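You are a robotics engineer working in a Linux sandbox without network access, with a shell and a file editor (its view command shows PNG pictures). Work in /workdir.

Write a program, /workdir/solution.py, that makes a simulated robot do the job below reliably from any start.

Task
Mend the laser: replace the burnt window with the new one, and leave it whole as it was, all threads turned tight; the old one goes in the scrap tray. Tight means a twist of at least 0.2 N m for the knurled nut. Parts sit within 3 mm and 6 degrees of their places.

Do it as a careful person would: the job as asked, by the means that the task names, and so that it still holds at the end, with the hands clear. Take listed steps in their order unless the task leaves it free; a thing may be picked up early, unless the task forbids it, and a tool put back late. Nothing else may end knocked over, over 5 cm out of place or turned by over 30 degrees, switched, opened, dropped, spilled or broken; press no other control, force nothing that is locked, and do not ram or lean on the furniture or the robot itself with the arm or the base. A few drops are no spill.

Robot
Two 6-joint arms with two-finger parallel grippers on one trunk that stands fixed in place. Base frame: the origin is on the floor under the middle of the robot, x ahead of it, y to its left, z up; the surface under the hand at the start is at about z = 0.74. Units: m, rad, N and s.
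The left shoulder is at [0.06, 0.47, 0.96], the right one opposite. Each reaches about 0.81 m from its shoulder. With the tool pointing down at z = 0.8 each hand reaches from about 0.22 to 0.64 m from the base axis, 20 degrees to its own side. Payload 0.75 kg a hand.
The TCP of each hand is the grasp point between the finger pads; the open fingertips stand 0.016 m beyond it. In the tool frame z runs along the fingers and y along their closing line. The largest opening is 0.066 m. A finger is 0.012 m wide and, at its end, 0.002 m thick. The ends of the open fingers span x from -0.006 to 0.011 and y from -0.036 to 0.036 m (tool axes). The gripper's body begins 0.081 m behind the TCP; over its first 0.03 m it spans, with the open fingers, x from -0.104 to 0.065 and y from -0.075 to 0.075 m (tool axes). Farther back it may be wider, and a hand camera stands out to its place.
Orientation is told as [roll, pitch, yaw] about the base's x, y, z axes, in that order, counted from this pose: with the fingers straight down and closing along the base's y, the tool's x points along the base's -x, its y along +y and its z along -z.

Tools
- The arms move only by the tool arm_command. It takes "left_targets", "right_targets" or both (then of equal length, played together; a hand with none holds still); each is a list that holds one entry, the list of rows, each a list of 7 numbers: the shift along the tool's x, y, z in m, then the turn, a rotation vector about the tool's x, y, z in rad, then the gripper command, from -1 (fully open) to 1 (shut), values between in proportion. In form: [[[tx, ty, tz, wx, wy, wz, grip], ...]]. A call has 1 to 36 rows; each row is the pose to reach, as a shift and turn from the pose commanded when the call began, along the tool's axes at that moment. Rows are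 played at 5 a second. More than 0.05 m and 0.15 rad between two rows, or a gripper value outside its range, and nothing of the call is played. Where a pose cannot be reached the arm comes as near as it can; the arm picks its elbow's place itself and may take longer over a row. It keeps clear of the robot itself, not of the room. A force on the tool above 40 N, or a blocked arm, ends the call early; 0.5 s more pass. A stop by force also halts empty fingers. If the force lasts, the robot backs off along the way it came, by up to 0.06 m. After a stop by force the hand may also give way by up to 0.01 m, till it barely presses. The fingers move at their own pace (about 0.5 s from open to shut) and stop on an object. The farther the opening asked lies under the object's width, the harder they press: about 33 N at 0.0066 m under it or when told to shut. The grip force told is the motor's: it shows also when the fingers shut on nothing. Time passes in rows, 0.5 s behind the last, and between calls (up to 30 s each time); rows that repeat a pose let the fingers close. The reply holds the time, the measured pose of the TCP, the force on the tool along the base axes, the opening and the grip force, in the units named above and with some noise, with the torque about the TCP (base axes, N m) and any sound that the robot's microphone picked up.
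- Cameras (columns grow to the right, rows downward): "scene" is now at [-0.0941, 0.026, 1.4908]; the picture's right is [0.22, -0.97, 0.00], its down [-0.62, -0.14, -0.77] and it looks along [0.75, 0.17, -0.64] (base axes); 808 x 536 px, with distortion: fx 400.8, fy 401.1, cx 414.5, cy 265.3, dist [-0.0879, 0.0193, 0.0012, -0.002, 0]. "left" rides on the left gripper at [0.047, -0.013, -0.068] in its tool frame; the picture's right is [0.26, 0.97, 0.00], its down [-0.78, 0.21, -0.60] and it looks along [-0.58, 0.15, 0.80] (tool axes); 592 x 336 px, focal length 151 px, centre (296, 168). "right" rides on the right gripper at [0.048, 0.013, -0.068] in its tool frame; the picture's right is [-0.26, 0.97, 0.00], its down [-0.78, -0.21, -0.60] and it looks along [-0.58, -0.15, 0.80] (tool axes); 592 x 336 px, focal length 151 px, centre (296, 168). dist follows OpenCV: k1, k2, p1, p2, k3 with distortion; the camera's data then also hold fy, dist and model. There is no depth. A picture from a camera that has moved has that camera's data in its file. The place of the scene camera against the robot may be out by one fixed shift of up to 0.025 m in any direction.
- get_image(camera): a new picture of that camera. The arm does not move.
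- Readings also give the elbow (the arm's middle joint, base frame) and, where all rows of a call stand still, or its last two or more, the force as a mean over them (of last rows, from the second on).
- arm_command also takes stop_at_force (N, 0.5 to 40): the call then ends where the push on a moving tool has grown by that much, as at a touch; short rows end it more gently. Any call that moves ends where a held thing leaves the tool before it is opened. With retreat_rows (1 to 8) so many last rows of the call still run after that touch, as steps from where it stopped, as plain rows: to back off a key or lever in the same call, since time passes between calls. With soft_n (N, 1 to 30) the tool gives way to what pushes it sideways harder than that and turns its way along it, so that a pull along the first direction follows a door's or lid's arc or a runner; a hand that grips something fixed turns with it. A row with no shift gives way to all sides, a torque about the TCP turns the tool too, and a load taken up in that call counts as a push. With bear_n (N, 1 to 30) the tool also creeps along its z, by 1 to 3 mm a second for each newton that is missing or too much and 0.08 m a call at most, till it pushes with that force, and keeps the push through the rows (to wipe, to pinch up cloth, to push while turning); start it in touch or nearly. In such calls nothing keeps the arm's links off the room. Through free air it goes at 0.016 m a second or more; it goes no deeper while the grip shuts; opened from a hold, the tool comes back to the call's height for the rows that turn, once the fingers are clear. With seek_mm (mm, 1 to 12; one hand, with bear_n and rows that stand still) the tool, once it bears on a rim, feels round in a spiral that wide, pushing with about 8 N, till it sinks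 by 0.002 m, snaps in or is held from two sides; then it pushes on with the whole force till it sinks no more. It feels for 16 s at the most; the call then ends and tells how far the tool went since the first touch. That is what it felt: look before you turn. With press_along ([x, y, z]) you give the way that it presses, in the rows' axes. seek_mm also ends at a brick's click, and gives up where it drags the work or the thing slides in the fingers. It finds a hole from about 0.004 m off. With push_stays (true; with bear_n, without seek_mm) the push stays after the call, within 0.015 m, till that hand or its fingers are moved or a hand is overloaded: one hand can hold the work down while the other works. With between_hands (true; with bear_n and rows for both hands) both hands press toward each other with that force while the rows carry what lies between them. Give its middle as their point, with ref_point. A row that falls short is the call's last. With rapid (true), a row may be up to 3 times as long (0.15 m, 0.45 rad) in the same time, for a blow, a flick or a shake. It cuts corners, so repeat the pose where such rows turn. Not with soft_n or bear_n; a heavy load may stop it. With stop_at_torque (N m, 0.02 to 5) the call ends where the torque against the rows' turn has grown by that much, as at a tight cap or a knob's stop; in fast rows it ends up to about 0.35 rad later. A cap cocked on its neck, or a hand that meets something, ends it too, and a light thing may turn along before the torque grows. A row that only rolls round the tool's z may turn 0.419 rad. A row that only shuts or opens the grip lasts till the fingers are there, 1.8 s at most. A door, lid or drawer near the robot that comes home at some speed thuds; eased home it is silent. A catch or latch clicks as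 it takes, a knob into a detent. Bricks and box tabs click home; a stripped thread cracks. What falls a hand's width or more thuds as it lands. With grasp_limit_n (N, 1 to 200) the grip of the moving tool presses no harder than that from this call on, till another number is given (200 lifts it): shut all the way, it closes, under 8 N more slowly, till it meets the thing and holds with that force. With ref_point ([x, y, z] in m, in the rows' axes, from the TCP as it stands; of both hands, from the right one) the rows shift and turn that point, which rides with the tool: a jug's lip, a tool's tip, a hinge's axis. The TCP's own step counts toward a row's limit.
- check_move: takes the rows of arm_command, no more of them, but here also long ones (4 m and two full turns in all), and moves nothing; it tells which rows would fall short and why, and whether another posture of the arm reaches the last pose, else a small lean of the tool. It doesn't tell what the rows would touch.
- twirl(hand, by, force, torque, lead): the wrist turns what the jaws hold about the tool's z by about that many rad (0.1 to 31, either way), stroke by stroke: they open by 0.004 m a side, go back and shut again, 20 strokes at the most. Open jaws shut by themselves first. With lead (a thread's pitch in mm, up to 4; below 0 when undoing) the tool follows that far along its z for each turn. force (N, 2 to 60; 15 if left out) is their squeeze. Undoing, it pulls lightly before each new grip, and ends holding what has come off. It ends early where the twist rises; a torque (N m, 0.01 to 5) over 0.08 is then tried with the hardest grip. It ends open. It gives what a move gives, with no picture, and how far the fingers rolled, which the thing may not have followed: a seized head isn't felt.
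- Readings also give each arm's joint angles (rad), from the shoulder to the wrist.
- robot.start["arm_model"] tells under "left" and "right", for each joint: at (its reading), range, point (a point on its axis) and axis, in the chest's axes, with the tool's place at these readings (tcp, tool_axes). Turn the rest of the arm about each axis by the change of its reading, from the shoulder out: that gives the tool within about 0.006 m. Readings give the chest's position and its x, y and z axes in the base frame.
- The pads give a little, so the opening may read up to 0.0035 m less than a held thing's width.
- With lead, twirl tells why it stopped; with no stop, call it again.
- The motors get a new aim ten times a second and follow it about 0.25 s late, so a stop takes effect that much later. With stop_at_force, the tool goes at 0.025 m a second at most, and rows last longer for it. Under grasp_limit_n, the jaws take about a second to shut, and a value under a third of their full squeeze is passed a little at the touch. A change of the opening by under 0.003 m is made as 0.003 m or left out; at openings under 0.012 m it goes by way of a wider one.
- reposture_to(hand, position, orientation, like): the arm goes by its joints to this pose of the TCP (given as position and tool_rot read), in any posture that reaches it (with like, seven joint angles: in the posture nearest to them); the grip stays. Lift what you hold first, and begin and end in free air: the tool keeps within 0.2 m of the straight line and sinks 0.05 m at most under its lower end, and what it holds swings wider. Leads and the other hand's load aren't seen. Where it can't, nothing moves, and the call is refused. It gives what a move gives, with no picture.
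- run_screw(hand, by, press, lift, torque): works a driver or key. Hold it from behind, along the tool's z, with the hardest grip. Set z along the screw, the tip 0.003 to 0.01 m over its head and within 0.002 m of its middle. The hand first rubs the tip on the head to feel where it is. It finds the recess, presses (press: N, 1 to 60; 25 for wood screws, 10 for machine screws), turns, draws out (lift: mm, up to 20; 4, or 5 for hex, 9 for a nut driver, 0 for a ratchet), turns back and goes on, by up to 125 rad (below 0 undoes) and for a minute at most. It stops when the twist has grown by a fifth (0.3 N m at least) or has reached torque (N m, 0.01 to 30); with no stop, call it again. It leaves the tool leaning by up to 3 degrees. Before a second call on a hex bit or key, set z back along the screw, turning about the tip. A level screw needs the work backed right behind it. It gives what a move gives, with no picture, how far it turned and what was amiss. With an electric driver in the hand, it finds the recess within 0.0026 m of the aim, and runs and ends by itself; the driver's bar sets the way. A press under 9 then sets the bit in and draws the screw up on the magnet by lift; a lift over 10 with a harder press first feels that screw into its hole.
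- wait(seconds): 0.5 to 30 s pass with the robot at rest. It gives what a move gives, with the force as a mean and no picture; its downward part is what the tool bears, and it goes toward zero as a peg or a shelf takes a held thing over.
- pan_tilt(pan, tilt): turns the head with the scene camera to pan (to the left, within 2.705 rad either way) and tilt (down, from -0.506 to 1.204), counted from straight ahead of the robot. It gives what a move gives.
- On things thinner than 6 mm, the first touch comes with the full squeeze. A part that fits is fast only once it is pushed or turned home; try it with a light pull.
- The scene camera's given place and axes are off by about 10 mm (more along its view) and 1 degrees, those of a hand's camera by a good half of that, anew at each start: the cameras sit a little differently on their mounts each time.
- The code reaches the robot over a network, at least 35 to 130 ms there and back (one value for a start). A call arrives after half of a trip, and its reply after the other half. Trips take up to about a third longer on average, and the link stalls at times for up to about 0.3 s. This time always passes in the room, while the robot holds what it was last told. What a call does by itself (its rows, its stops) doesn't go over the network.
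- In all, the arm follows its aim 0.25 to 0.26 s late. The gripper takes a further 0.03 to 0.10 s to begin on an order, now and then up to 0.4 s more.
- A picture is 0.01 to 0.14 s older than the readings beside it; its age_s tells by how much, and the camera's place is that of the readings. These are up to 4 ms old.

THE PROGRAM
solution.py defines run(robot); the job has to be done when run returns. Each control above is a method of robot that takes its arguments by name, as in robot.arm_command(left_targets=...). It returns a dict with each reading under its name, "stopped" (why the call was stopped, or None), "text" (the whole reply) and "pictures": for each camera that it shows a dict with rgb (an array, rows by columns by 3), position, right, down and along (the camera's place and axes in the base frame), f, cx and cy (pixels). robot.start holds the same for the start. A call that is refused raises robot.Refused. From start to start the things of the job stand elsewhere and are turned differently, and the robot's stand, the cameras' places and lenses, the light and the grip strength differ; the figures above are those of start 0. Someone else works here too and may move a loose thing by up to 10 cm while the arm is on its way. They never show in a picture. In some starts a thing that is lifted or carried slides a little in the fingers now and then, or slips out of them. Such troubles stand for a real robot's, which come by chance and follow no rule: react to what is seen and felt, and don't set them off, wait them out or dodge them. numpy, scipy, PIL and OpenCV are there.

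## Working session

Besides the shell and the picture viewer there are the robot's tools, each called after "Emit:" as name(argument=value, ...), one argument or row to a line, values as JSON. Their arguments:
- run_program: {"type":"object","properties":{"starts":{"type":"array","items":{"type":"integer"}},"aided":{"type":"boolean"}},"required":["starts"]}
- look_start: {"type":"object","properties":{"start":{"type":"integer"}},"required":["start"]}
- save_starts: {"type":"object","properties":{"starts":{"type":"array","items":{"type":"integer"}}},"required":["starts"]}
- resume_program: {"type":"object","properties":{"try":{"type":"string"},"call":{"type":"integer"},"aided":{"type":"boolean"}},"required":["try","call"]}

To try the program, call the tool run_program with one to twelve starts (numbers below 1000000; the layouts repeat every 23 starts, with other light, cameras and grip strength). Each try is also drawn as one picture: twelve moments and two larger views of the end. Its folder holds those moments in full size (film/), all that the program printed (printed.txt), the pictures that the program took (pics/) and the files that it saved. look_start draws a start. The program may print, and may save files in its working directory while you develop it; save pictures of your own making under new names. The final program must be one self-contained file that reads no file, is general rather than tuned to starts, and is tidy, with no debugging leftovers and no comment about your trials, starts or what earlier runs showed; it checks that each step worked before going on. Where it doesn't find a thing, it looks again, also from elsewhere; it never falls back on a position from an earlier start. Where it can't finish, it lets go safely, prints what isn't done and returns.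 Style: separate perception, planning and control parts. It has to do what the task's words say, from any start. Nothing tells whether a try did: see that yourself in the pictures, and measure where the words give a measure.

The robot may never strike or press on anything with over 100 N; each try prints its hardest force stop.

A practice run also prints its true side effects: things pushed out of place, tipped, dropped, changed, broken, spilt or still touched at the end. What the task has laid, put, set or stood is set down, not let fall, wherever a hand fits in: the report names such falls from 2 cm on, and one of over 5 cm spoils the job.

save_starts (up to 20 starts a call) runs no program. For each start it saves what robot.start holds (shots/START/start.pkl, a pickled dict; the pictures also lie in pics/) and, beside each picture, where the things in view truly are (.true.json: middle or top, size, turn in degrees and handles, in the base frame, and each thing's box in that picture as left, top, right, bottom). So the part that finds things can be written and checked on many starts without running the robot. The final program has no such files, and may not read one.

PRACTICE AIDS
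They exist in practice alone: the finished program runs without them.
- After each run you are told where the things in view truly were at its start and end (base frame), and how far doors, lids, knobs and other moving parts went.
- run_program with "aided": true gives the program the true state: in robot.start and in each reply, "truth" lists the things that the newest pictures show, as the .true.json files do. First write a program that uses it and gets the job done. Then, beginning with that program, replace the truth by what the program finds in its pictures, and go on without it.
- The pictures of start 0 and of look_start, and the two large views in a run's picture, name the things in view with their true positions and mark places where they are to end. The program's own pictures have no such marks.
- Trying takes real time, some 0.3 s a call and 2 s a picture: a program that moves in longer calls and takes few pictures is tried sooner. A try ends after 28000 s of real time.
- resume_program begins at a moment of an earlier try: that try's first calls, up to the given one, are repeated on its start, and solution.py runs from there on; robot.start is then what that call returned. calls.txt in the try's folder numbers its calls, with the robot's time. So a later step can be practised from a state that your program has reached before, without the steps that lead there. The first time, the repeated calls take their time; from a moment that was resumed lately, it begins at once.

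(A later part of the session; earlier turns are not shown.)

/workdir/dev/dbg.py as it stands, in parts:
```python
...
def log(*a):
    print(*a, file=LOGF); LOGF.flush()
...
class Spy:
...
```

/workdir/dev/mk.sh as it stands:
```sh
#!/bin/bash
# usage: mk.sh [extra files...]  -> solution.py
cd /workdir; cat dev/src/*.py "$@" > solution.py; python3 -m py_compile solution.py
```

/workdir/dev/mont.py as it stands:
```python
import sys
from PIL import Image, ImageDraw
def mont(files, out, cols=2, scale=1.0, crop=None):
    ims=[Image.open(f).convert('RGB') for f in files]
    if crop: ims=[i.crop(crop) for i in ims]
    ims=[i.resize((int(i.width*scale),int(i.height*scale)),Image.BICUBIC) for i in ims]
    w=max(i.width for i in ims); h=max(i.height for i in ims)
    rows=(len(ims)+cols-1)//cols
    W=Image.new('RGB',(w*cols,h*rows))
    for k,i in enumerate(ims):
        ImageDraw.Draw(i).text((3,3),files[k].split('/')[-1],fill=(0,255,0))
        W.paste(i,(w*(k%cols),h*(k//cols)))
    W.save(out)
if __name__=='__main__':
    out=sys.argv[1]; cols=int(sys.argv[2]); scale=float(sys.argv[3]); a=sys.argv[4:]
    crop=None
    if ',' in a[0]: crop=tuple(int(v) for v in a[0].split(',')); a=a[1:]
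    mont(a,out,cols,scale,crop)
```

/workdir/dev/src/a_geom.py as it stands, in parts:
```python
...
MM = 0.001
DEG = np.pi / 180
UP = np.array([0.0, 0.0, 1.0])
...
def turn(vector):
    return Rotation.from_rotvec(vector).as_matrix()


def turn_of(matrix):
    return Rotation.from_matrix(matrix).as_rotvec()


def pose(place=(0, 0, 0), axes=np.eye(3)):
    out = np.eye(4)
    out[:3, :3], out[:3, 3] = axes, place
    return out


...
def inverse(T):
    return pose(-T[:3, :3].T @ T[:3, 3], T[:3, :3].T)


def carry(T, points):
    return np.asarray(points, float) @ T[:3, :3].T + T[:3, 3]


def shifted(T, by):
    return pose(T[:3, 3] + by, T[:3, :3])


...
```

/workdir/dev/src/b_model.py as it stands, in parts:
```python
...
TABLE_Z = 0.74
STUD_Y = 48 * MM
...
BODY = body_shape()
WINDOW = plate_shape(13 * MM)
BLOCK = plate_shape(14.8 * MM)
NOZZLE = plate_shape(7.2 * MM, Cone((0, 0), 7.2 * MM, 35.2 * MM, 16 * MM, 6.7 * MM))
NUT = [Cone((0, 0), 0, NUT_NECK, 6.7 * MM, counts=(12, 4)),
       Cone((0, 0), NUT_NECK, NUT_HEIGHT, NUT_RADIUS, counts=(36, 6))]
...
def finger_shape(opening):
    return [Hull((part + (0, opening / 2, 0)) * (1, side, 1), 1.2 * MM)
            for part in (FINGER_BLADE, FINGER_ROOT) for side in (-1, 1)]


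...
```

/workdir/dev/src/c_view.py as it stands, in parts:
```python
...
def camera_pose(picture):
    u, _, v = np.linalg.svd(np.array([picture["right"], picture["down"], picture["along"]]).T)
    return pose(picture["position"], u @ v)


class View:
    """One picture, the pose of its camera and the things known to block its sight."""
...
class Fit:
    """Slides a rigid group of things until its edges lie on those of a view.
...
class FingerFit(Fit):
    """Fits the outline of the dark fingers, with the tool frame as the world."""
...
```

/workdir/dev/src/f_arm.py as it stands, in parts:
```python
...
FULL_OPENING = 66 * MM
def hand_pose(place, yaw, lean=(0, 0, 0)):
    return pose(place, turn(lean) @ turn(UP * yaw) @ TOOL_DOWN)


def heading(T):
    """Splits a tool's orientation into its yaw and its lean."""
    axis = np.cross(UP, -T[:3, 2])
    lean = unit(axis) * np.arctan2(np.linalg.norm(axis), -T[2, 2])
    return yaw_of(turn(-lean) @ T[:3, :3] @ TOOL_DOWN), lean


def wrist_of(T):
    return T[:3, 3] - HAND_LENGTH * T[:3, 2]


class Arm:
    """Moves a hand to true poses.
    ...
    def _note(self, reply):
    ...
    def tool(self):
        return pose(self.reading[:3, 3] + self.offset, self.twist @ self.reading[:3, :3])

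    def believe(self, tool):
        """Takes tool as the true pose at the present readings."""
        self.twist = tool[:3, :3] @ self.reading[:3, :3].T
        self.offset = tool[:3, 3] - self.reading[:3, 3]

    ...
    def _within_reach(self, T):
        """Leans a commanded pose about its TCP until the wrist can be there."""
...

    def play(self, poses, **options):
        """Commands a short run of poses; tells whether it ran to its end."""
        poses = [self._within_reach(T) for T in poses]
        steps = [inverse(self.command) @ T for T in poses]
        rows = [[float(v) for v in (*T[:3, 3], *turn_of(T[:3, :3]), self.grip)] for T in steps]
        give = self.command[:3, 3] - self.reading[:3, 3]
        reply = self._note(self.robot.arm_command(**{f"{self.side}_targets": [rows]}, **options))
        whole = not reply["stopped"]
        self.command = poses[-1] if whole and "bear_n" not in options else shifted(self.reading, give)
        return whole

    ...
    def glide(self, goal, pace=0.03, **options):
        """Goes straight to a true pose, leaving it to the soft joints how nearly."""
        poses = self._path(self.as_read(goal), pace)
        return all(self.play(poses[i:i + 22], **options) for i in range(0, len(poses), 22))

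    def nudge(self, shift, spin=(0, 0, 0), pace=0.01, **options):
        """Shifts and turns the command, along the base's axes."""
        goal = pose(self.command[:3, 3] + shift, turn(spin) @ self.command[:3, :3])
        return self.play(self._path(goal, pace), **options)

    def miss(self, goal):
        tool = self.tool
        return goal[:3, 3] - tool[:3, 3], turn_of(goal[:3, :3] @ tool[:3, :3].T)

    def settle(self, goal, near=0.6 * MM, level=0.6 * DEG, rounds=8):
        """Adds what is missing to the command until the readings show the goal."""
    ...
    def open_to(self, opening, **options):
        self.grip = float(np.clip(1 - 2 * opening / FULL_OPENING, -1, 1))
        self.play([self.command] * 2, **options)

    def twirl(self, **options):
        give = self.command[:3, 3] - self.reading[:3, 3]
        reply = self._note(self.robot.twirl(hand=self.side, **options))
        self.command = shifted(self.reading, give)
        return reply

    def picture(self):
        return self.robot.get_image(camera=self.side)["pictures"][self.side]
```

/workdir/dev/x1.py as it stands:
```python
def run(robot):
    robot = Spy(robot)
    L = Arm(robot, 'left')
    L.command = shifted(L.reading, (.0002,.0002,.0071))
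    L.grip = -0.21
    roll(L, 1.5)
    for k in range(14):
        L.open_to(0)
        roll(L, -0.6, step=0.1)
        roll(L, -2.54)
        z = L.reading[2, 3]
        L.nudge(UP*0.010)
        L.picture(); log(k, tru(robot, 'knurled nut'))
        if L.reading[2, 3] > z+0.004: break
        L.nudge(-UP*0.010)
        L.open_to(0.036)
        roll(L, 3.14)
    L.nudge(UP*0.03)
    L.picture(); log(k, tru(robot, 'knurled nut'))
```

```bash
cd /workdir; cut -c1-220 runs/011*/log.txt | head -70
```

```text
#1 t28 arm l 4r [0. 0. 0.] g-0.21  p[441.6  56.7 883.1] r[   0.6   -0.2 -174.9] F[-0.4  1.  -0.1] T[13.  2.  1.] w39.9 gf0.1  
#2 t30 arm l 2r [0. 0. 0.] g1.00  p[442.1  56.8 882.8] r[   0.7   -0.1 -175.1] F[ 10.6 -10.2   5.8] T[31. 26.  3.] w24.7 gf32.2  
#3 t32 arm l 6r [0. 0. 0.] g1.00  p[441.9  57.  882.9] r[   0.6   -0.5 -140.9] F[-0.5  0.6  0.8] T[-37. -18.  -5.] w24.3 gf33.0  
#4 t34 arm l 7r [0. 0. 0.] g1.00  p[441.9  56.9 883.5] r[-0.8  0.   3.9] F[-4.7  4.8  0.6] T[ 28. -12.  -2.] w24.3 gf33.2  
#5 t35 arm l 2r [  0.   -0.1 -10. ] g1.00  p[441.6  57.  883.7] r[-0.6  0.3  4.5] F[-12.9  15.5 -13.3] T[-36. -48.  -3.] w24.3 gf33.0  
#6 image left
0 [([0.443, 0.058, 0.868], 88.0, 0), ([0.443, -0.038, 0.868], -90.0, 0)]
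#7 t36 arm l 2r [-0.   0.1 10. ] g1.00  p[442.   56.8 883.5] r[-0.7  0.2  4.5] F[ 11.3 -10.4   5.4] T[48. 22. -1.] w24.3 gf33.0  
#8 t38 arm l 2r [0. 0. 0.] g-0.09  p[441.9  56.8 883.5] r[-0.6  0.3  4.6] F[-4.2  3.7 -1.4] T[-26. -11.   3.] w35.3 gf0.2  
#9 t40 arm l 8r [0. 0. 0.] g-0.09  p[441.1  57.4 880.9] r[   0.5   -0.3 -174.3] F[ 5.9 -6.   0.8] T[ 9. -1. -5.] w35.3 gf0.0  
#10 t41 arm l 2r [0. 0. 0.] g1.00  p[441.1  56.6 880.5] r[   0.6   -0.2 -174.9] F[ 12.7 -12.7   3.4] T[20. 24.  8.] w24.3 gf33.2  
#11 t43 arm l 6r [0. 0. 0.] g1.00  p[441.2  56.4 880.6] r[   0.5   -0.5 -141.1] F[ 0.2 -0.9 -0.7] T[30. 22. -7.] w24.3 gf33.1  
#12 t45 arm l 7r [0. 0. 0.] g1.00  p[442.6  56.9 881.1] r[-0.8  0.   4. ] F[-0.6  1.5  0.9] T[-20. -20.  -4.] w24.3 gf33.2  
#13 t46 arm l 2r [  0.   -0.1 -10. ] g1.00  p[442.3  57.  881.3] r[-0.5  0.3  4.6] F[-12.2  13.9 -13.5] T[-44. -47.  -6.] w24.3 gf33.0  
#14 image left
1 [([0.443, 0.058, 0.869], -93.0, 0), ([0.443, -0.038, 0.868], -90.0, 0)]
#15 t47 arm l 2r [-0.   0.1 10. ] g1.00  p[442.8  56.9 881.1] r[-0.6  0.2  4.6] F[ 15.5 -16.4   5.1] T[38. 25. -2.] w24.3 gf33.3  
#16 t49 arm l 2r [0. 0. 0.] g-0.09  p[442.6  57.  881.1] r[-0.7  0.2  4.6] F[-3.5  4.  -1.2] T[-17. -11.   0.] w36.5 gf0.0  
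#17 t51 arm l 8r [0. 0. 0.] g-0.09  p[441.7  57.  880.1] r[   0.5   -0.2 -174.4] F[ 5.7 -5.9 -0.7] T[ 2. -8. -6.] w36.5 gf0.0  
#18 t52 arm l 2r [0. 0. 0.] g1.00  p[441.4  56.7 880.2] r[   0.5   -0.3 -175. ] F[ 11.1 -11.9   1.2] T[17. 23.  6.] w24.3 gf33.3  
#19 t54 arm l 6r [0. 0. 0.] g1.00  p[441.3  56.4 880. ] r[   0.4   -0.6 -141.4] F[ 2.3 -1.4  0.5] T[24. 23. -4.] w24.3 gf33.3  
#20 t56 arm l 7r [0. 0. 0.] g1.00  p[442.7  56.9 880.7] r[-0.7  0.   3.9] F[ 0.4  0.8 -0.5] T[-32. -21.   0.] w24.3 gf32.5  
#21 t57 arm l 2r [  0.   -0.1 -10. ] g1.00  p[442.3  57.  880.9] r[-0.5  0.3  4.5] F[-13.   13.4 -13.8] T[-41. -42.  -2.] w24.3 gf32.6  
#22 image left
2 [([0.443, 0.058, 0.869], 85.0, 0), ([0.443, -0.038, 0.868], -90.0, 0)]
#23 t58 arm l 2r [-0.   0.1 10. ] g1.00  p[442.8  56.9 880.7] r[-0.6  0.2  4.5] F[ 17.5 -18.    5. ] T[34. 25. -2.] w24.3 gf33.2  
#24 t60 arm l 2r [0. 0. 0.] g-0.09  p[442.3  56.5 880.7] r[-0.7  0.3  4.8] F[ 4.2 -4.4 -1. ] T[ -7. -15.  -6.] w36.1 gf0.1  
#25 t62 arm l 8r [0. 0. 0.] g-0.09  p[440.1  57.5 876.6] r[   0.3   -0.7 -174.4] F[-2.3  2.5 -4.2] T[-17.  -9.   0.] w36.1 gf0.1  
#26 t63 arm l 2r [0. 0. 0.] g1.00  p[439.3  56.9 877.2] r[   0.3   -0.7 -175. ] F[-11.3  13.2  -4.6] T[-38. -12.   4.] w24.3 gf33.1  
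#27 t65 arm l 6r [0. 0. 0.] g1.00  p[439.8  55.4 877.2] r[   0.2   -0.7 -141.2] F[ 4.3 -4.1  0.7] T[32. 38. -9.] w24.3 gf32.8  
#28 t67 arm l 7r [0. 0. 0.] g1.00  p[444.4  57.1 877.5] r[-0.7 -0.2  4.3] F[ 17.3 -16.5   1.4] T[-3.  0. -1.] w24.3 gf33.3  
#29 t68 arm l 2r [  0.   -0.1 -10. ] g1.00  p[443.9  57.4 877.8] r[-0.6  0.   5. ] F[ -9.3  12.1 -22.4] T[-33. -46.  -1.] w24.3 gf32.9  
#30 image left
3 [([0.443, 0.058, 0.87], -98.0, 0), ([0.443, -0.038, 0.868], -90.0, 0)]
#31 t69 arm l 2r [-0.   0.1 10. ] g1.00  p[444.2  57.2 877.6] r[-0.6 -0.1  5. ] F[ 7.3 -6.9 -0.5] T[31. 28.  2.] w24.3 gf33.2  
#32 t71 arm l 2r [0. 0. 0.] g-0.09  p[443.9  57.6 877.6] r[-0.5  0.   5. ] F[-3.6  4.9 -1.5] T[-18. -13.  -4.] w36.1 gf0.1  
#33 t73 arm l 8r [0. 0. 0.] g-0.09  p[441.3  57.1 878.8] r[   0.3   -0.5 -174.4] F[ 7.7 -8.3  0.1] T[14. 19.  2.] w36.1 gf0.2  
#34 t74 arm l 2r [0. 0. 0.] g1.00  p[441.   56.7 878.8] r[   0.3   -0.5 -175. ] F[-2.1  1.2  0.4] T[-17.  -4.   6.] w23.9 gf33.3  
#35 t76 arm l 6r [0. 0. 0.] g1.00  p[441.3  56.2 878.9] r[   0.1   -0.6 -141.3] F[ 4.7 -4.3  0.4] T[12. 38. -4.] w23.9 gf32.7  
#36 t78 arm l 7r [0. 0. 0.] g1.00  p[443.   57.  879.4] r[-0.6  0.2  4.1] F[ 7.5 -6.6 -0.6] T[-33. -23.  -9.] w23.9 gf33.3  
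#37 t79 arm l 2r [  0.   -0.1 -10. ] g1.00  p[442.6  57.3 879.7] r[-0.5  0.3  4.8] F[ -7.    8.7 -18.5] T[-47. -38.  -1.] w23.9 gf33.2  
#38 image left
4 [([0.443, 0.058, 0.87], 80.0, 0), ([0.443, -0.038, 0.868], -90.0, 0)]
#39 t80 arm l 2r [-0.   0.1 10. ] g1.00  p[442.9  57.1 879.5] r[-0.5  0.2  4.8] F[ 8.8 -7.8  0.2] T[25. 31. -6.] w23.9 gf33.1  
#40 t82 arm l 2r [0. 0. 0.] g-0.09  p[442.9  57.1 879.5] r[-0.5  0.2  4.8] F[-2.8  3.3 -0.4] T[-23. -12.   0.] w36.1 gf0.0  
#41 t84 arm l 8r [0. 0. 0.] g-0.09  p[441.2  57.1 877.5] r[   0.3   -0.6 -174.4] F[ 13.7 -14.3   0.8] T[12. 22.  3.] w36.1 gf0.1  
#42 t86 arm l 2r [0. 0. 0.] g1.00  p[441.   56.8 877.2] r[   0.4   -0.5 -174.9] F[ 3.9 -3.9 -0.5] T[-13.   0.   7.] w23.9 gf33.0  
#43 t87 arm l 6r [0. 0. 0.] g1.00  p[441.1  56.2 877. ] r[   0.2   -0.5 -141.4] F[ 18.4 -19.6   3.5] T[32. 47. -8.] w23.9 gf33.3  
#44 t90 arm l 7r [0. 0. 0.] g1.00  p[443.1  56.9 877.6] r[-0.6  0.1  4.5] F[ 5.9 -4.2  0.2] T[-12. -14.  -2.] w23.9 gf32.4  
#45 t91 arm l 2r [  0.   -0.1 -10. ] g1.00  p[442.8  57.1 877.9] r[-0.3  0.3  4.8] F[-11.3  14.2 -19.9] T[-41. -41.  -5.] w23.9 gf33.0  
#46 image left
5 [([0.443, 0.058, 0.871], -101.0, 0), ([0.443, -0.038, 0.868], -90.0, 0)]
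#47 t92 arm l 2r [-0.   0.1 10. ] g1.00  p[443.2  56.9 877.6] r[-0.4  0.2  4.8] F[ 19.3 -18.9   2.9] T[44. 27. -1.] w23.9 gf32.8  
#48 t93 arm l 2r [0. 0. 0.] g-0.09  p[441.1  57.3 877.8] r[-0.2  0.6  4.7] F[-0.2  1.1 -3.3] T[ -7. -17.  -3.] w36.1 gf0.2  
#49 t95 arm l 8r [0. 0. 0.] g-0.09  p[441.4  56.4 877.9] r[   0.3   -0.4 -174.4] F[ 10.4 -12.1   1.6] T[14. 24.  0.] w36.1 gf0.1  
#50 t96 arm l 2r [0. 0. 0.] g1.00  p[441.5  56.7 877.4] r[   0.2   -0.4 -175. ] F[ 7.5 -6.6  0.1] T[0. 5. 5.] w23.9 gf32.9  
#51 t98 arm l 6r [0. 0. 0.] g1.00  p[441.4  56.6 877.7] r[   0.2   -0.5 -141.3] F[-7.5  8.2 -4.1] T[-5. -4. -7.] w23.9 gf32.6  
#52 t100 arm l 7r [0. 0. 0.] g1.00  p[442.2  57.1 878.1] r[-0.5  0.2  4.2] F[-0.1  1.4 -1.2] T[-37.  -7.   0.] w23.9 gf32.7  
#53 t101 arm l 2r [  0.   -0.1 -10. ] g1.00  p[442.   57.2 878.4] r[-0.3  0.3  4.7] F[ -9.8  11.8 -15.1] T[-48. -36.  -3.] w23.9 gf33.3  
#54 image left
6 [([0.443, 0.058, 0.871], 78.0, 0), ([0.443, -0.038, 0.868], -90.0, 0)]
#55 t102 arm l 2r [-0.   0.1 10. ] g1.00  p[442.4  57.1 878.1] r[-0.4  0.2  4.7] F[ 18.2 -18.2   4.3] T[43. 32. -3.] w23.9 gf33.6  
#56 t104 arm l 2r [0. 0. 0.] g-0.09  p[441.4  57.3 878.4] r[-0.3  0.5  4.7] F[-0.8  0.4 -2.2] T[-14. -21.  -1.] w36.1 gf0.0  
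#57 t106 arm l 8r [0. 0. 0.] g-0.09  p[441.8  56.8 877.6] r[   0.4   -0.4 -174.4] F[ 12.8 -13.7   1. ] T[19. 10. -2.] w36.1 gf0.1  
#58 t107 arm l 2r [0. 0. 0.] g1.00  p[441.6  56.8 877.6] r[   0.4   -0.4 -174.9] F[ 6.3 -5.   0.1] T[-5.  4.  7.] w23.9 gf33.0  
#59 t109 arm l 6r [0. 0. 0.] g1.00  p[441.6  56.7 877.8] r[   0.1   -0.5 -141. ] F[ 8.1 -9.1  0.1] T[ 8. 36. -5.] w23.9 gf33.6  
#60 t111 arm l 7r [0. 0. 0.] g1.00  p[442.   56.8 878.1] r[-0.6  0.4  4.2] F[ 4.7 -3.9  0.7] T[-38.   5.   1.] w23.9 gf33.0  
#61 t112 arm l 2r [  0.   -0.1 -10. ] g1.00  p[441.8  57.  878.3] r[-0.4  0.4  4.6] F[-11.5  13.6 -16.2] T[-54. -35.   0.] w23.9 gf32.8  
#62 image left
7 [([0.443, 0.058, 0.872], -102.0, 0), ([0.443, -0.038, 0.868], -90.0, 0)]
```

```bash
cd /workdir; cut -c1-160 runs/011*/log.txt | tail -n +71 | grep -B2 -A0 '^[0-9]' | grep -v 'image\|^--'; tail -22 runs/011*/log.txt | cut -c1-160|head -18; P=runs/011_start0/pics; python3 dev/mont.py pics/a.png 2 1.5 $(ls $P/*left.png | tail -4)
```

```text
#69 t123 arm l 2r [  0.   -0.1 -10. ] g1.00  p[442.7  57.3 877.8] r[-0.4  0.5  4.5] F[-13.1  14.8 -19.7] T[-80. -54.  -2.] w22.4 gf32.9  
8 [([0.443, 0.058, 0.872], 77.0, 0), ([0.443, -0.038, 0.868], -90.0, 0)]
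#77 t134 arm l 2r [  0.   -0.1 -10. ] g1.00  p[441.8  57.1 877.5] r[-0.5  0.5  4.4] F[-10.8  13.3 -22.3] T[-75. -37.  -6.] w22.4 gf33.1  
9 [([0.443, 0.058, 0.873], -104.0, 0), ([0.443, -0.038, 0.868], -90.0, 0)]
#85 t144 arm l 2r [  0.   -0.1 -10. ] g1.00  p[442.6  57.1 877.6] r[-0.6  0.5  4.6] F[ -8.8  11.2 -18.5] T[-70. -40.  -6.] w22.4 gf33.5  
10 [([0.443, 0.058, 0.873], 76.0, 0), ([0.443, -0.038, 0.868], -90.0, 0)]
#93 t156 arm l 2r [  0.   -0.1 -10. ] g1.00  p[442.9  57.2 878.6] r[-0.5  0.5  4.7] F[ -3.6   4.5 -10.5] T[-53. -15.  -3.] w22.4 gf33.0  
11 [([0.443, 0.058, 0.874], -104.0, 0), ([0.443, -0.038, 0.868], -90.0, 0)]
#101 t168 arm l 2r [  0.   -0.1 -10. ] g1.00  p[441.8  57.3 884.8] r[-0.4  0.2  4.6] F[-4.5  5.8 -6.8] T[-26. -27.  -3.] w24.3 gf32.9  
12 [([0.442, 0.058, 0.878], 75.0, 1), ([0.443, -0.038, 0.868], -90.0, 0)]
#103 t169 arm l 4r [  0.1  -0.4 -30. ] g1.00  p[440.3  58.1 912.5] r[0.2 0.8 4.6] F[-5.8  6.4 -5.8] T[ -9. -22.  -2.] w24.3 gf33.0  
12 [([0.441, 0.059, 0.906], 75.0, 1), ([0.443, -0.038, 0.868], -90.0, 0)]
10 [([0.443, 0.058, 0.873], 76.0, 0), ([0.443, -0.038, 0.868], -90.0, 0)]
#87 t146 arm l 2r [-0.   0.1 10. ] g1.00  p[443.   56.9 877.3] r[-0.7  0.4  4.7] F[ 19.3 -19.2   4.6] T[36. 45. -3.] w22.4 gf32.7  
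#88 t148 arm l 2r [0. 0. 0.] g-0.09  p[442.8  57.  877.3] r[-0.7  0.3  4.7] F[-1.4  1.6 -1. ] T[-13. -11.  -1.] w36.5 gf0.0  
#89 t150 arm l 8r [0. 0. 0.] g-0.09  p[440.8  57.1 877.8] r[   0.3   -0.6 -174.8] F[ 6.5 -6.6 -0.8] T[ 5. -7.  7.] w36.5 gf0.0  
#90 t151 arm l 2r [0. 0. 0.] g1.00  p[440.6  56.8 878. ] r[   0.4   -0.6 -175. ] F[-3.4  3.7 -0.1] T[-24. -15.   0.] w22.4 gf33.1  
#91 t153 arm l 6r [0. 0. 0.] g1.00  p[440.8  56.3 878.2] r[   0.1   -0.5 -141.2] F[ 1.9 -1.4 -0.9] T[12. 39. -4.] w22.4 gf33.4  
#92 t155 arm l 7r [0. 0. 0.] g1.00  p[443.1  57.  878.4] r[-0.7  0.3  4. ] F[-5.1  5.6 -1.7] T[-60. -47.  -2.] w22.4 gf32.9  
#93 t156 arm l 2r [  0.   -0.1 -10. ] g1.00  p[442.9  57.2 878.6] r[-0.5  0.5  4.7] F[ -3.6   4.5 -10.5] T[-53. -15.  -3.] w22.4 gf33.0  
#94 image left
11 [([0.443, 0.058, 0.874], -104.0, 0), ([0.443, -0.038, 0.868], -90.0, 0)]
#95 t157 arm l 2r [-0.   0.1 10. ] g1.00  p[443.2  57.2 878.4] r[-0.7  0.1  4.7] F[ 18.8 -19.6   2.8] T[47. 33. -7.] w22.4 gf32.9  
#96 t159 arm l 2r [0. 0. 0.] g-0.09  p[443.2  57.1 878.3] r[-0.8  0.   4.7] F[-1.6  2.4 -0.7] T[-22. -13.  -2.] w35.7 gf0.0  
#97 t162 arm l 8r [0. 0. 0.] g-0.09  p[441.6  56.8 880.4] r[   0.6   -0.2 -174.5] F[ 1.5 -1.6 -0.3] T[-13.  -5.   2.] w35.7 gf0.1  
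#98 t163 arm l 2r [0. 0. 0.] g1.00  p[441.3  56.9 880.5] r[   0.5   -0.3 -175.1] F[-4.9  5.5  0. ] T[-27. -32.   5.] w24.3 gf32.8  
#99 t165 arm l 6r [0. 0. 0.] g1.00  p[441.4  56.8 880.6] r[   0.3   -0.5 -141.1] F[-0.5  0.4  0.2] T[-12. -23.  -3.] w24.3 gf33.1  
#100 t167 arm l 7r [0. 0. 0.] g1.00  p[441.9  57.1 880.6] r[-0.5  0.   4. ] F[-1.9  3.3 -0.1] T[-21. -28.  -2.] w24.3 gf33.2  
#101 t168 arm l 2r [  0.   -0.1 -10. ] g1.00  p[441.8  57.3 884.8] r[-0.4  0.2  4.6] F[-4.5  5.8 -6.8] T[-26. -27.  -3.] w24.3 gf32.9  
#102 image left
```

View /workdir/pics/a.png

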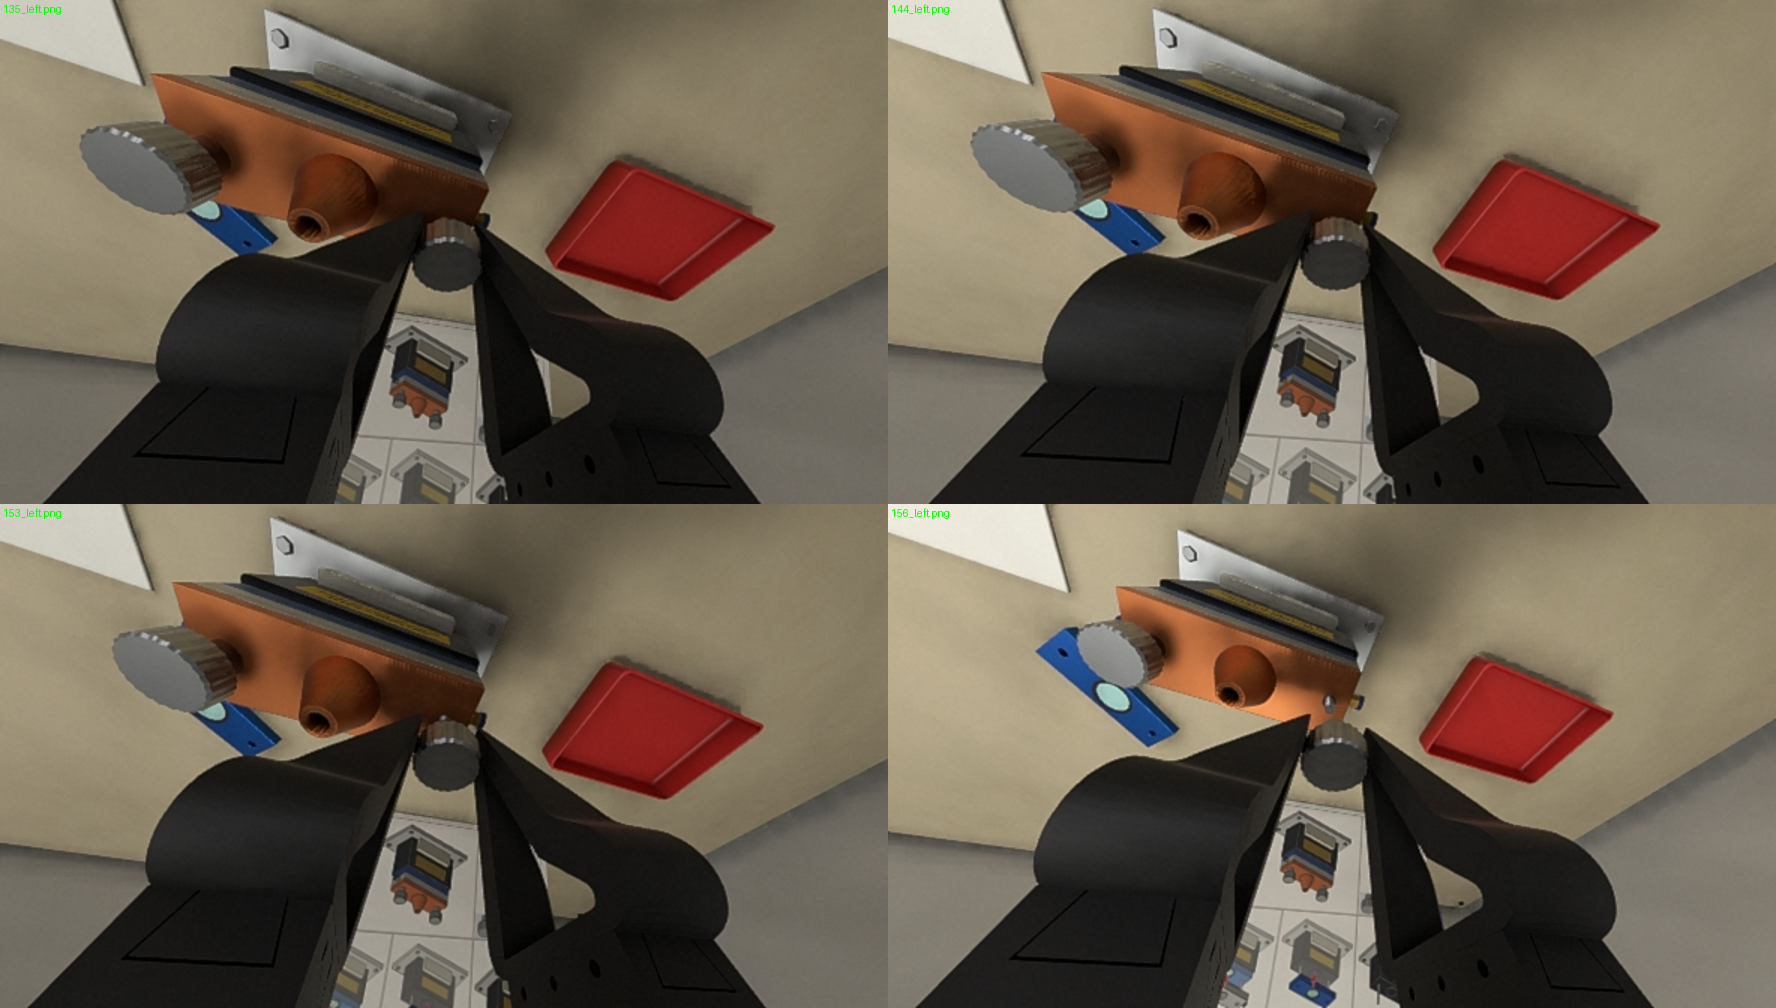

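```bash
cd /workdir
python3 - <<'E'
import json,glob
for s in range(23):
    T={}
    for f in glob.glob(f'shots/{s}/pics/*.true.json'):
        for t in json.load(open(f))['things']:
            if 'centre' in t: T[t['name']]=t
    g=lambda n:(T[n]['centre'][:2],T[n]['yaw']) if n in T else None
    print(s,g('copper nozzle')[0],'leaf',g('leaflet'),'win',g('new window'),T.get('new window',{}).get('tilt'),'pad',g('clean pad'),g('scrap tray'))
print(T['leaflet'])
E
python3 dev/mont.py pics/a.png 1 2.5 250,100,620,400 runs/009_start0/pics/035_scene.png
```

```text
0 [0.443, 0.01] leaf None win ([0.55, -0.143], 44.0) 0 pad ([0.428, -0.24], -90.0) ([0.448, 0.28], -90.0)
1 [0.443, 0.01] leaf None win ([0.503, -0.221], -97.0) 4 pad ([0.451, -0.198], -79.0) ([0.448, 0.28], -90.0)
2 [0.443, 0.01] leaf None win ([0.322, -0.173], 57.0) 0 pad ([0.318, -0.115], -92.0) ([0.448, 0.28], -90.0)
3 [0.443, 0.01] leaf None win ([0.496, -0.105], 8.0) 0 pad ([0.428, -0.24], -90.0) ([0.448, 0.28], -90.0)
4 [0.443, 0.01] leaf None win ([0.439, -0.178], 43.0) 3 pad ([0.429, -0.265], -99.0) ([0.448, 0.28], -90.0)
5 [0.493, 0.11] leaf None win ([0.42, -0.211], -36.0) 0 pad ([0.47, -0.188], -123.0) None
6 [0.493, 0.11] leaf None win ([0.533, -0.06], -177.0) 0 pad ([0.539, -0.105], -58.0) ([0.498, 0.38], -90.0)
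7 [0.443, 0.01] leaf None win ([0.509, -0.223], -152.0) 0 pad ([0.523, -0.177], -89.0) ([0.448, 0.28], -90.0)
8 [0.443, 0.11] leaf None win ([0.517, -0.035], 161.0) 0 pad ([0.428, -0.14], -90.0) ([0.448, 0.38], -90.0)
9 [0.443, 0.01] leaf ([0.652, -0.024], -96.0) win ([0.34, -0.082], -77.0) 0 pad ([0.428, -0.24], -90.0) ([0.448, 0.28], -90.0)
10 [0.443, 0.01] leaf None win ([0.327, -0.259], -55.0) 0 pad ([0.356, -0.203], -103.0) ([0.448, 0.28], -90.0)
11 [0.443, 0.01] leaf None win ([0.389, -0.183], -59.0) 3 pad ([0.333, -0.21], -111.0) ([0.448, 0.28], -90.0)
12 [0.443, 0.01] leaf None win ([0.542, -0.178], -111.0) 0 pad None ([0.448, 0.28], -90.0)
13 [0.443, 0.01] leaf ([0.697, -0.018], -74.0) win ([0.403, -0.287], 90.0) 0 pad ([0.362, -0.259], -77.0) ([0.448, 0.28], -90.0)
14 [0.493, 0.11] leaf None win ([0.549, -0.061], -98.0) 4 pad ([0.488, -0.13], -92.0) ([0.498, 0.38], -90.0)
15 [0.443, 0.01] leaf ([0.698, -0.043], -80.0) win ([0.423, -0.187], 14.0) 7 pad ([0.394, -0.285], -125.0) ([0.448, 0.28], -90.0)
16 [0.443, 0.01] leaf None win ([0.305, -0.217], -38.0) 0 pad ([0.428, -0.24], -90.0) ([0.448, 0.28], -90.0)
17 [0.443, 0.01] leaf None win ([0.321, -0.063], 114.0) 0 pad ([0.321, -0.112], -89.0) ([0.448, 0.28], -90.0)
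18 [0.443, 0.01] leaf ([0.713, 0.086], -85.0) win ([0.302, -0.156], -136.0) 0 pad ([0.428, -0.24], -90.0) ([0.448, 0.28], -90.0)
19 [0.443, 0.01] leaf None win ([0.292, -0.016], -58.0) 0 pad ([0.428, -0.24], -90.0) ([0.448, 0.28], -90.0)
20 [0.443, 0.11] leaf ([0.684, -0.012], -92.0) win ([0.312, -0.013], -138.0) 0 pad ([0.428, -0.14], -90.0) None
21 [0.493, 0.11] leaf None win ([0.333, -0.001], -123.0) 0 pad ([0.337, -0.055], -94.0) ([0.498, 0.38], -90.0)
22 [0.443, 0.01] leaf ([0.674, -0.11], -83.0) win ([0.438, -0.294], 135.0) 3 pad ([0.409, -0.257], -104.0) ([0.448, 0.28], -90.0)
{'name': 'leaflet', 'centre': [0.674, -0.11, 0.873], 'size': [0.42, 0.193, 0.265], 'yaw': -83.0, 'tilt': 0, 'foot_top_z': [0.74, 1.005], 'box': [15, 168, 262, 309]}
```

View /workdir/pics/a.png

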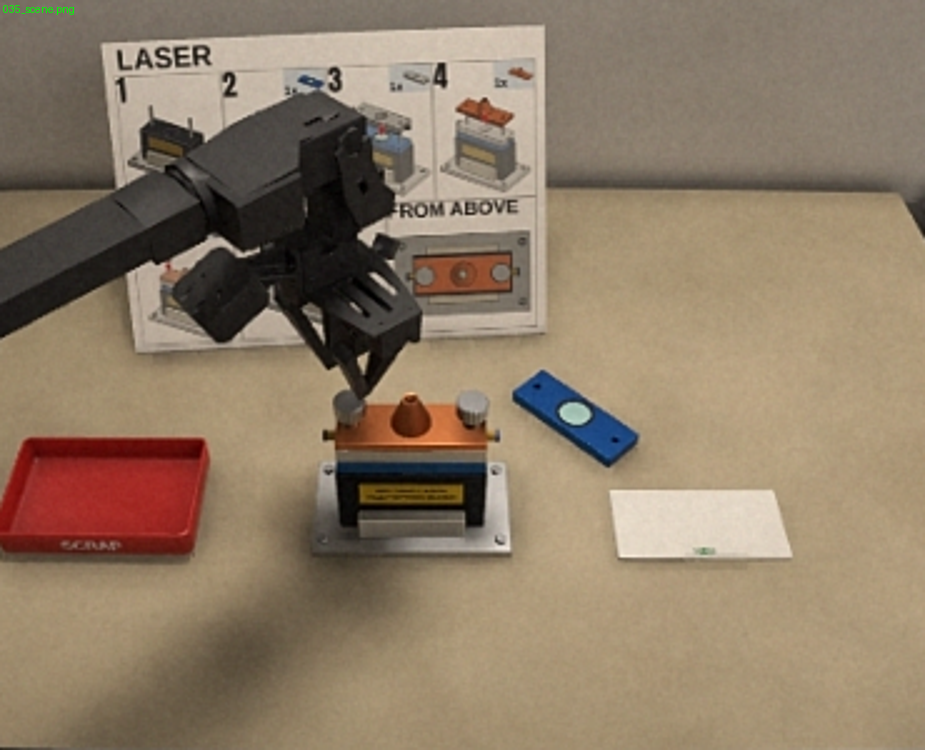

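```bash
cd /workdir; python3 - <<'E'
p='dev/src/f_arm.py'; s=open(p).read()
s=s.replace('''    def play(self, poses, **options):
        """Commands a short run of poses; tells whether it ran to its end."""
        poses = [self._within_reach(T) for T in poses]
        steps = [inverse(self.command) @ T for T in poses]
        rows = [[float(v) for v in (*T[:3, 3], *turn_of(T[:3, :3]), self.grip)] for T in steps]
''','''    def play(self, poses, grips=None, **options):
        """Commands a short run of poses; tells whether it ran to its end."""
        poses = [self._within_reach(T) for T in poses]
        grips = grips or [self.grip] * len(poses)
        steps = [inverse(self.command) @ T for T in poses]
        rows = [[float(v) for v in (*T[:3, 3], *turn_of(T[:3, :3]), grip)] for T, grip in zip(steps, grips)]
        self.grip = grips[-1]
''')
s=s.replace('''        self.grip = float(np.clip(1 - 2 * opening / FULL_OPENING, -1, 1))
        self.play([self.command] * 2, **options)

    def twirl(self, **options):
        give = self.command[:3, 3] - self.reading[:3, 3]
        reply = self._note(self.robot.twirl(hand=self.side, **options))
        self.command = shifted(self.reading, give)
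        return reply
''','''        self.play([self.command] * 2, [grip_for(opening)] * 2, **options)

    def spin(self, by, opening, rise=0.0, step=0.4, **options):
        """Sets the jaws, then rolls the hand about its own axis."""
        count = int(abs(by) / step) + 1
        poses = [shifted(self.command @ pose(axes=turn(UP * by * s)), UP * rise * s) for s in np.arange(count + 1) / count]
        return self.play(poses, [grip_for(opening)] * len(poses), **options)
''')
s=s.replace('''def wrist_of(T):''','''def grip_for(opening):
    return float(np.clip(1 - 2 * opening / FULL_OPENING, -1, 1))


def wrist_of(T):''')
open(p,'w').write(s)
E
cat > dev/x0.py <<'E'
h = np.pi/2
TIP = 16*MM
def calibrate(arm):
    arm.glide(hand_pose((0.30, arm.sign*0.30, 1.0), 0))
    arm.glide(hand_pose((0.32, arm.sign*0.25, 0.86), 0, (0, 0.25, 0)))
    pic = arm.picture()
    v = View(pic, inverse(arm.reading) @ camera_pose(pic))
    f = FingerFit(v, arm.opening, [.006]*3+[.004, .004, .01])
    arm.mount = inverse(f.motion) @ v.camera
    log('mount', f.score, arm.mount[:3, 3]*1000)
    arm.glide(hand_pose((0.32, arm.sign*0.25, 0.96), 0))
def view(arm, screens=()):
    T = arm.tool
    return View(arm.picture(), T @ arm.mount, [(finger_shape(max(arm.opening,0)), T), *screens])
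def sight(arm, things, doubt=(.05, .008), tries=8, screens=()):
    T = arm.tool; v = view(arm, screens)
    f = Fit(v, things, pose(T[:3, 3]), [doubt[0]]*3+[doubt[1]]*3, tries=tries)
    arm.believe(inverse(f.motion) @ T)
    log('  sight', round(f.score, 2), f.count, 'twist', turn_of(arm.twist)/DEG, 'offset', arm.offset*1000)
def find(arm, shape, T, doubt, tries=4, screens=()):
    f = Fit(view(arm, screens), [(shape, T)], T, doubt, tries)
    log('  find', round(f.score, 2), f.count, 'change', f.change[:3]/DEG, f.change[3:]*1000, 'spread', f.spread[:3]/DEG, f.spread[3:]*1000, 'at', (f.motion@T)[:3, 3]*1000)
    return f.motion @ T
def laser_of(robot):
    c = [t['centre'] for t in robot.start['truth'] if t['name'] == 'copper nozzle'][0]
    return pose((c[0], c[1], TABLE_Z))
def stack(O, n=3, nuts=(-1, 1)):
    return [(BODY, O), (WINDOW, shifted(O, UP*.08)), (BLOCK, shifted(O, UP*.093)), (NOZZLE, shifted(O, UP*.1078))][:n+1]+[(NUT, shifted(O, (0, y*STUD_Y, .115))) for y in nuts]
def go(arm, goal, **k):
    arm.glide(goal, pace=0.015); ok = arm.settle(goal, **{'near': 1*MM, **k}); m = arm.miss(goal); log('  go', ok, m[0]*1000, m[1]/DEG, 'give', (arm.command-arm.reading)[:3, 3]*1000)
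def tru(robot, name):
    return [(t['centre'], t['yaw'], t['tilt']) for t in robot.truth if t['name'] == name and 'centre' in t]
def unscrew(L, O, y, things, lean=(0, 0, 0)):
    yaw0 = -3.7 if L.sign > 0 else 0.56
    nut = carry(O, (0, y*STUD_Y, 0.126+TIP))
    L.glide(hand_pose(nut+(-0.01, 0.02*L.sign, 0.05), -h*L.sign, lean))
    sight(L, things)
    go(L, hand_pose(nut+UP*0.025, yaw0, lean), near=2*MM)
    sight(L, things, (.015, .003), 3)
    L.open_to(0.04)
    go(L, hand_pose(nut, yaw0, lean), near=1.5*MM)
    for k in range(16):
        L.spin(-3.1, 0)
        z = L.reading[2, 3]
        if k > 10:
            L.nudge(UP*0.012)
            if L.reading[2, 3] > z+0.004: break
            L.nudge(-UP*0.012)
        L.spin(3.1, 0.038)
        L.settle(hand_pose(nut+UP*k*.0005, yaw0, lean), near=2*MM, level=1.2*DEG, rounds=3)
    L.nudge(UP*0.04)
    log('unscrewed after', k)
def touch(arm, goal, force=9):
    for _ in range(12):
        shift, spin = arm.miss(goal); z = arm.reading[2, 3]
        arm.nudge((shift[0]*.7, shift[1]*.7, -max(3*MM, min(-shift[2], 6*MM))), spin*.7)
        if z-arm.reading[2, 3] < .6*MM and arm.force[2] > force: break
    log('  touch', arm.miss(goal)[0]*1000, arm.miss(goal)[1]/DEG)
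def park_nut(arm, spot):
    G = inverse(arm.tool) @ pose(arm.tool[:3, 3]-UP*0.027)
    G = inverse(arm.tool) @ find(arm, NUT, arm.tool @ G, [.03, .03, .001, .002, .002, .003])
    log('  in hand', G[:3, 3]*1000)
    yaw, lean = heading(arm.tool); goal = hand_pose(spot, yaw, lean); goal = shifted(goal, np.array(spot)-(goal@G)[:3, 3])
    arm.glide(shifted(goal, UP*0.17)); arm.glide(shifted(goal, UP*0.03)); go(arm, shifted(goal, UP*0.012), near=3*MM)
    touch(arm, goal)
    arm.nudge(UP*.005)
    arm.open_to(0.045)
    arm.nudge(UP*0.05)
    return pose(spot)
E
cat > dev/x1.py <<'E'
def run(robot):
    robot = Spy(robot)
    L, R = Arm(robot, 'left'), Arm(robot, 'right')
    O = laser_of(robot)
    R.glide(hand_pose((0.30, -0.36, 1.0), 0))
    calibrate(L)
    robot.pan_tilt(pan=0.0, tilt=0.82)
    unscrew(L, O, 1, stack(O))
    N = park_nut(L, (0.33, 0.17, TABLE_Z))
    N = find(L, NUT, N, [.01, .01, .001, .004, .004, .004]); log(tru(robot, 'knurled nut'))
    yaw = -h
    go(L, hand_pose(N[:3, 3]+UP*.055, yaw), near=2*MM)
    N = find(L, NUT, N, [.01, .01, .001, .003, .003, .003]); log(tru(robot, 'knurled nut'))
    go(L, hand_pose(N[:3, 3]+UP*(.011+TIP), yaw))
    N = find(L, NUT, N, [.01, .01, .001, .002, .002, .002]); log(tru(robot, 'knurled nut'))
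    L.open_to(0)
    G = inverse(L.tool) @ N
    L.nudge(UP*.03)
    G = inverse(L.tool) @ find(L, NUT, L.tool @ G, [.03, .03, .001, .002, .002, .002]); log(G[:3, 3]*1000, tru(robot, 'knurled nut'))
    L.nudge(UP*.15, pace=.03)
    seat = carry(O, (0, STUD_Y, .121))
    goal = hand_pose(seat, -.6); goal = shifted(goal, seat-(goal@G)[:3, 3])
    L.glide(shifted(goal, (-.01, .02, .045)))
    for dz in (.03, .012):
        go(L, shifted(goal, UP*dz), near=1.5*MM)
        sight(L, stack(O, 3, (-1,)), (.015, .003), 3, [(NUT, L.tool @ G)]); log(tru(robot, 'knurled nut'), (L.tool@G)[:3, 3]*1000)
    go(L, shifted(goal, UP*.010))
    touch(L, goal)
    L.picture(); log(tru(robot, 'knurled nut'))
    for k in range(16):
        ok = L.spin(3.1, 0, rise=-.0005, step=.2, stop_at_torque=0.15)
        L.picture(); log(k, tru(robot, 'knurled nut'))
        if not ok: break
        if k == 0: L.nudge(UP*.004)
        L.spin(-3.1, 0.038)
        L.settle(shifted(goal, -UP*k*.0005), near=2*MM, level=1.2*DEG, rounds=3)
    for k in range(12):
        L.spin(0.05, 0)
        L.picture(); log(k, tru(robot, 'knurled nut')[:1], 'lag', turn_of(inverse(L.reading)[:3,:3]@L.command[:3,:3])/DEG)
E
dev/mk.sh dev/dbg.py dev/x0.py dev/x1.py
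```

```text
(no output)
```

Emit:
run_program(
  starts=[0],
  aided=true,
)

```text
start 0: the program ran to its end; ended at 284 s after 187 calls; force stops 0; side effects: head nut0 is still touched; picture: runs/012_start0/film.png
truly, at the start (base frame, m): new window middle [0.55, -0.143, 0.746], turned 44.0 degrees; air jet block middle [0.443, 0.01, 0.84], turned -90.0 degrees; copper nozzle middle [0.443, 0.01, 0.865], turned -90.0 degrees; knurled nut middle [0.443, 0.058, 0.868], turned -90.0 degrees; knurled nut middle [0.443, -0.038, 0.868], turned -90.0 degrees; burnt window middle [0.443, 0.01, 0.826], turned -90.0 degrees; scrap tray top [0.448, 0.28, 0.744], turned -90.0 degrees; clean pad middle [0.428, -0.24, 0.742], turned -90.0 degrees; scrap tray middle [0.448, 0.28, 0.755], turned -90.0 degrees
truly, at the end (base frame, m): new window middle [0.55, -0.143, 0.746], turned 44.0 degrees; air jet block middle [0.443, 0.01, 0.84], turned -90.0 degrees; copper nozzle middle [0.443, 0.01, 0.865], turned -90.0 degrees; knurled nut middle [0.443, 0.058, 0.868], turned -119.0 degrees; knurled nut middle [0.443, -0.038, 0.868], turned -90.0 degrees; burnt window middle [0.443, 0.01, 0.826], turned -90.0 degrees; scrap tray top [0.448, 0.28, 0.744], turned -90.0 degrees; scrap tray middle [0.448, 0.28, 0.755], turned -90.0 degrees; leaflet middle [0.751, 0.091, 0.873], turned -86.0 degrees; clean pad middle [0.428, -0.24, 0.742], turned -90.0 degrees
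```

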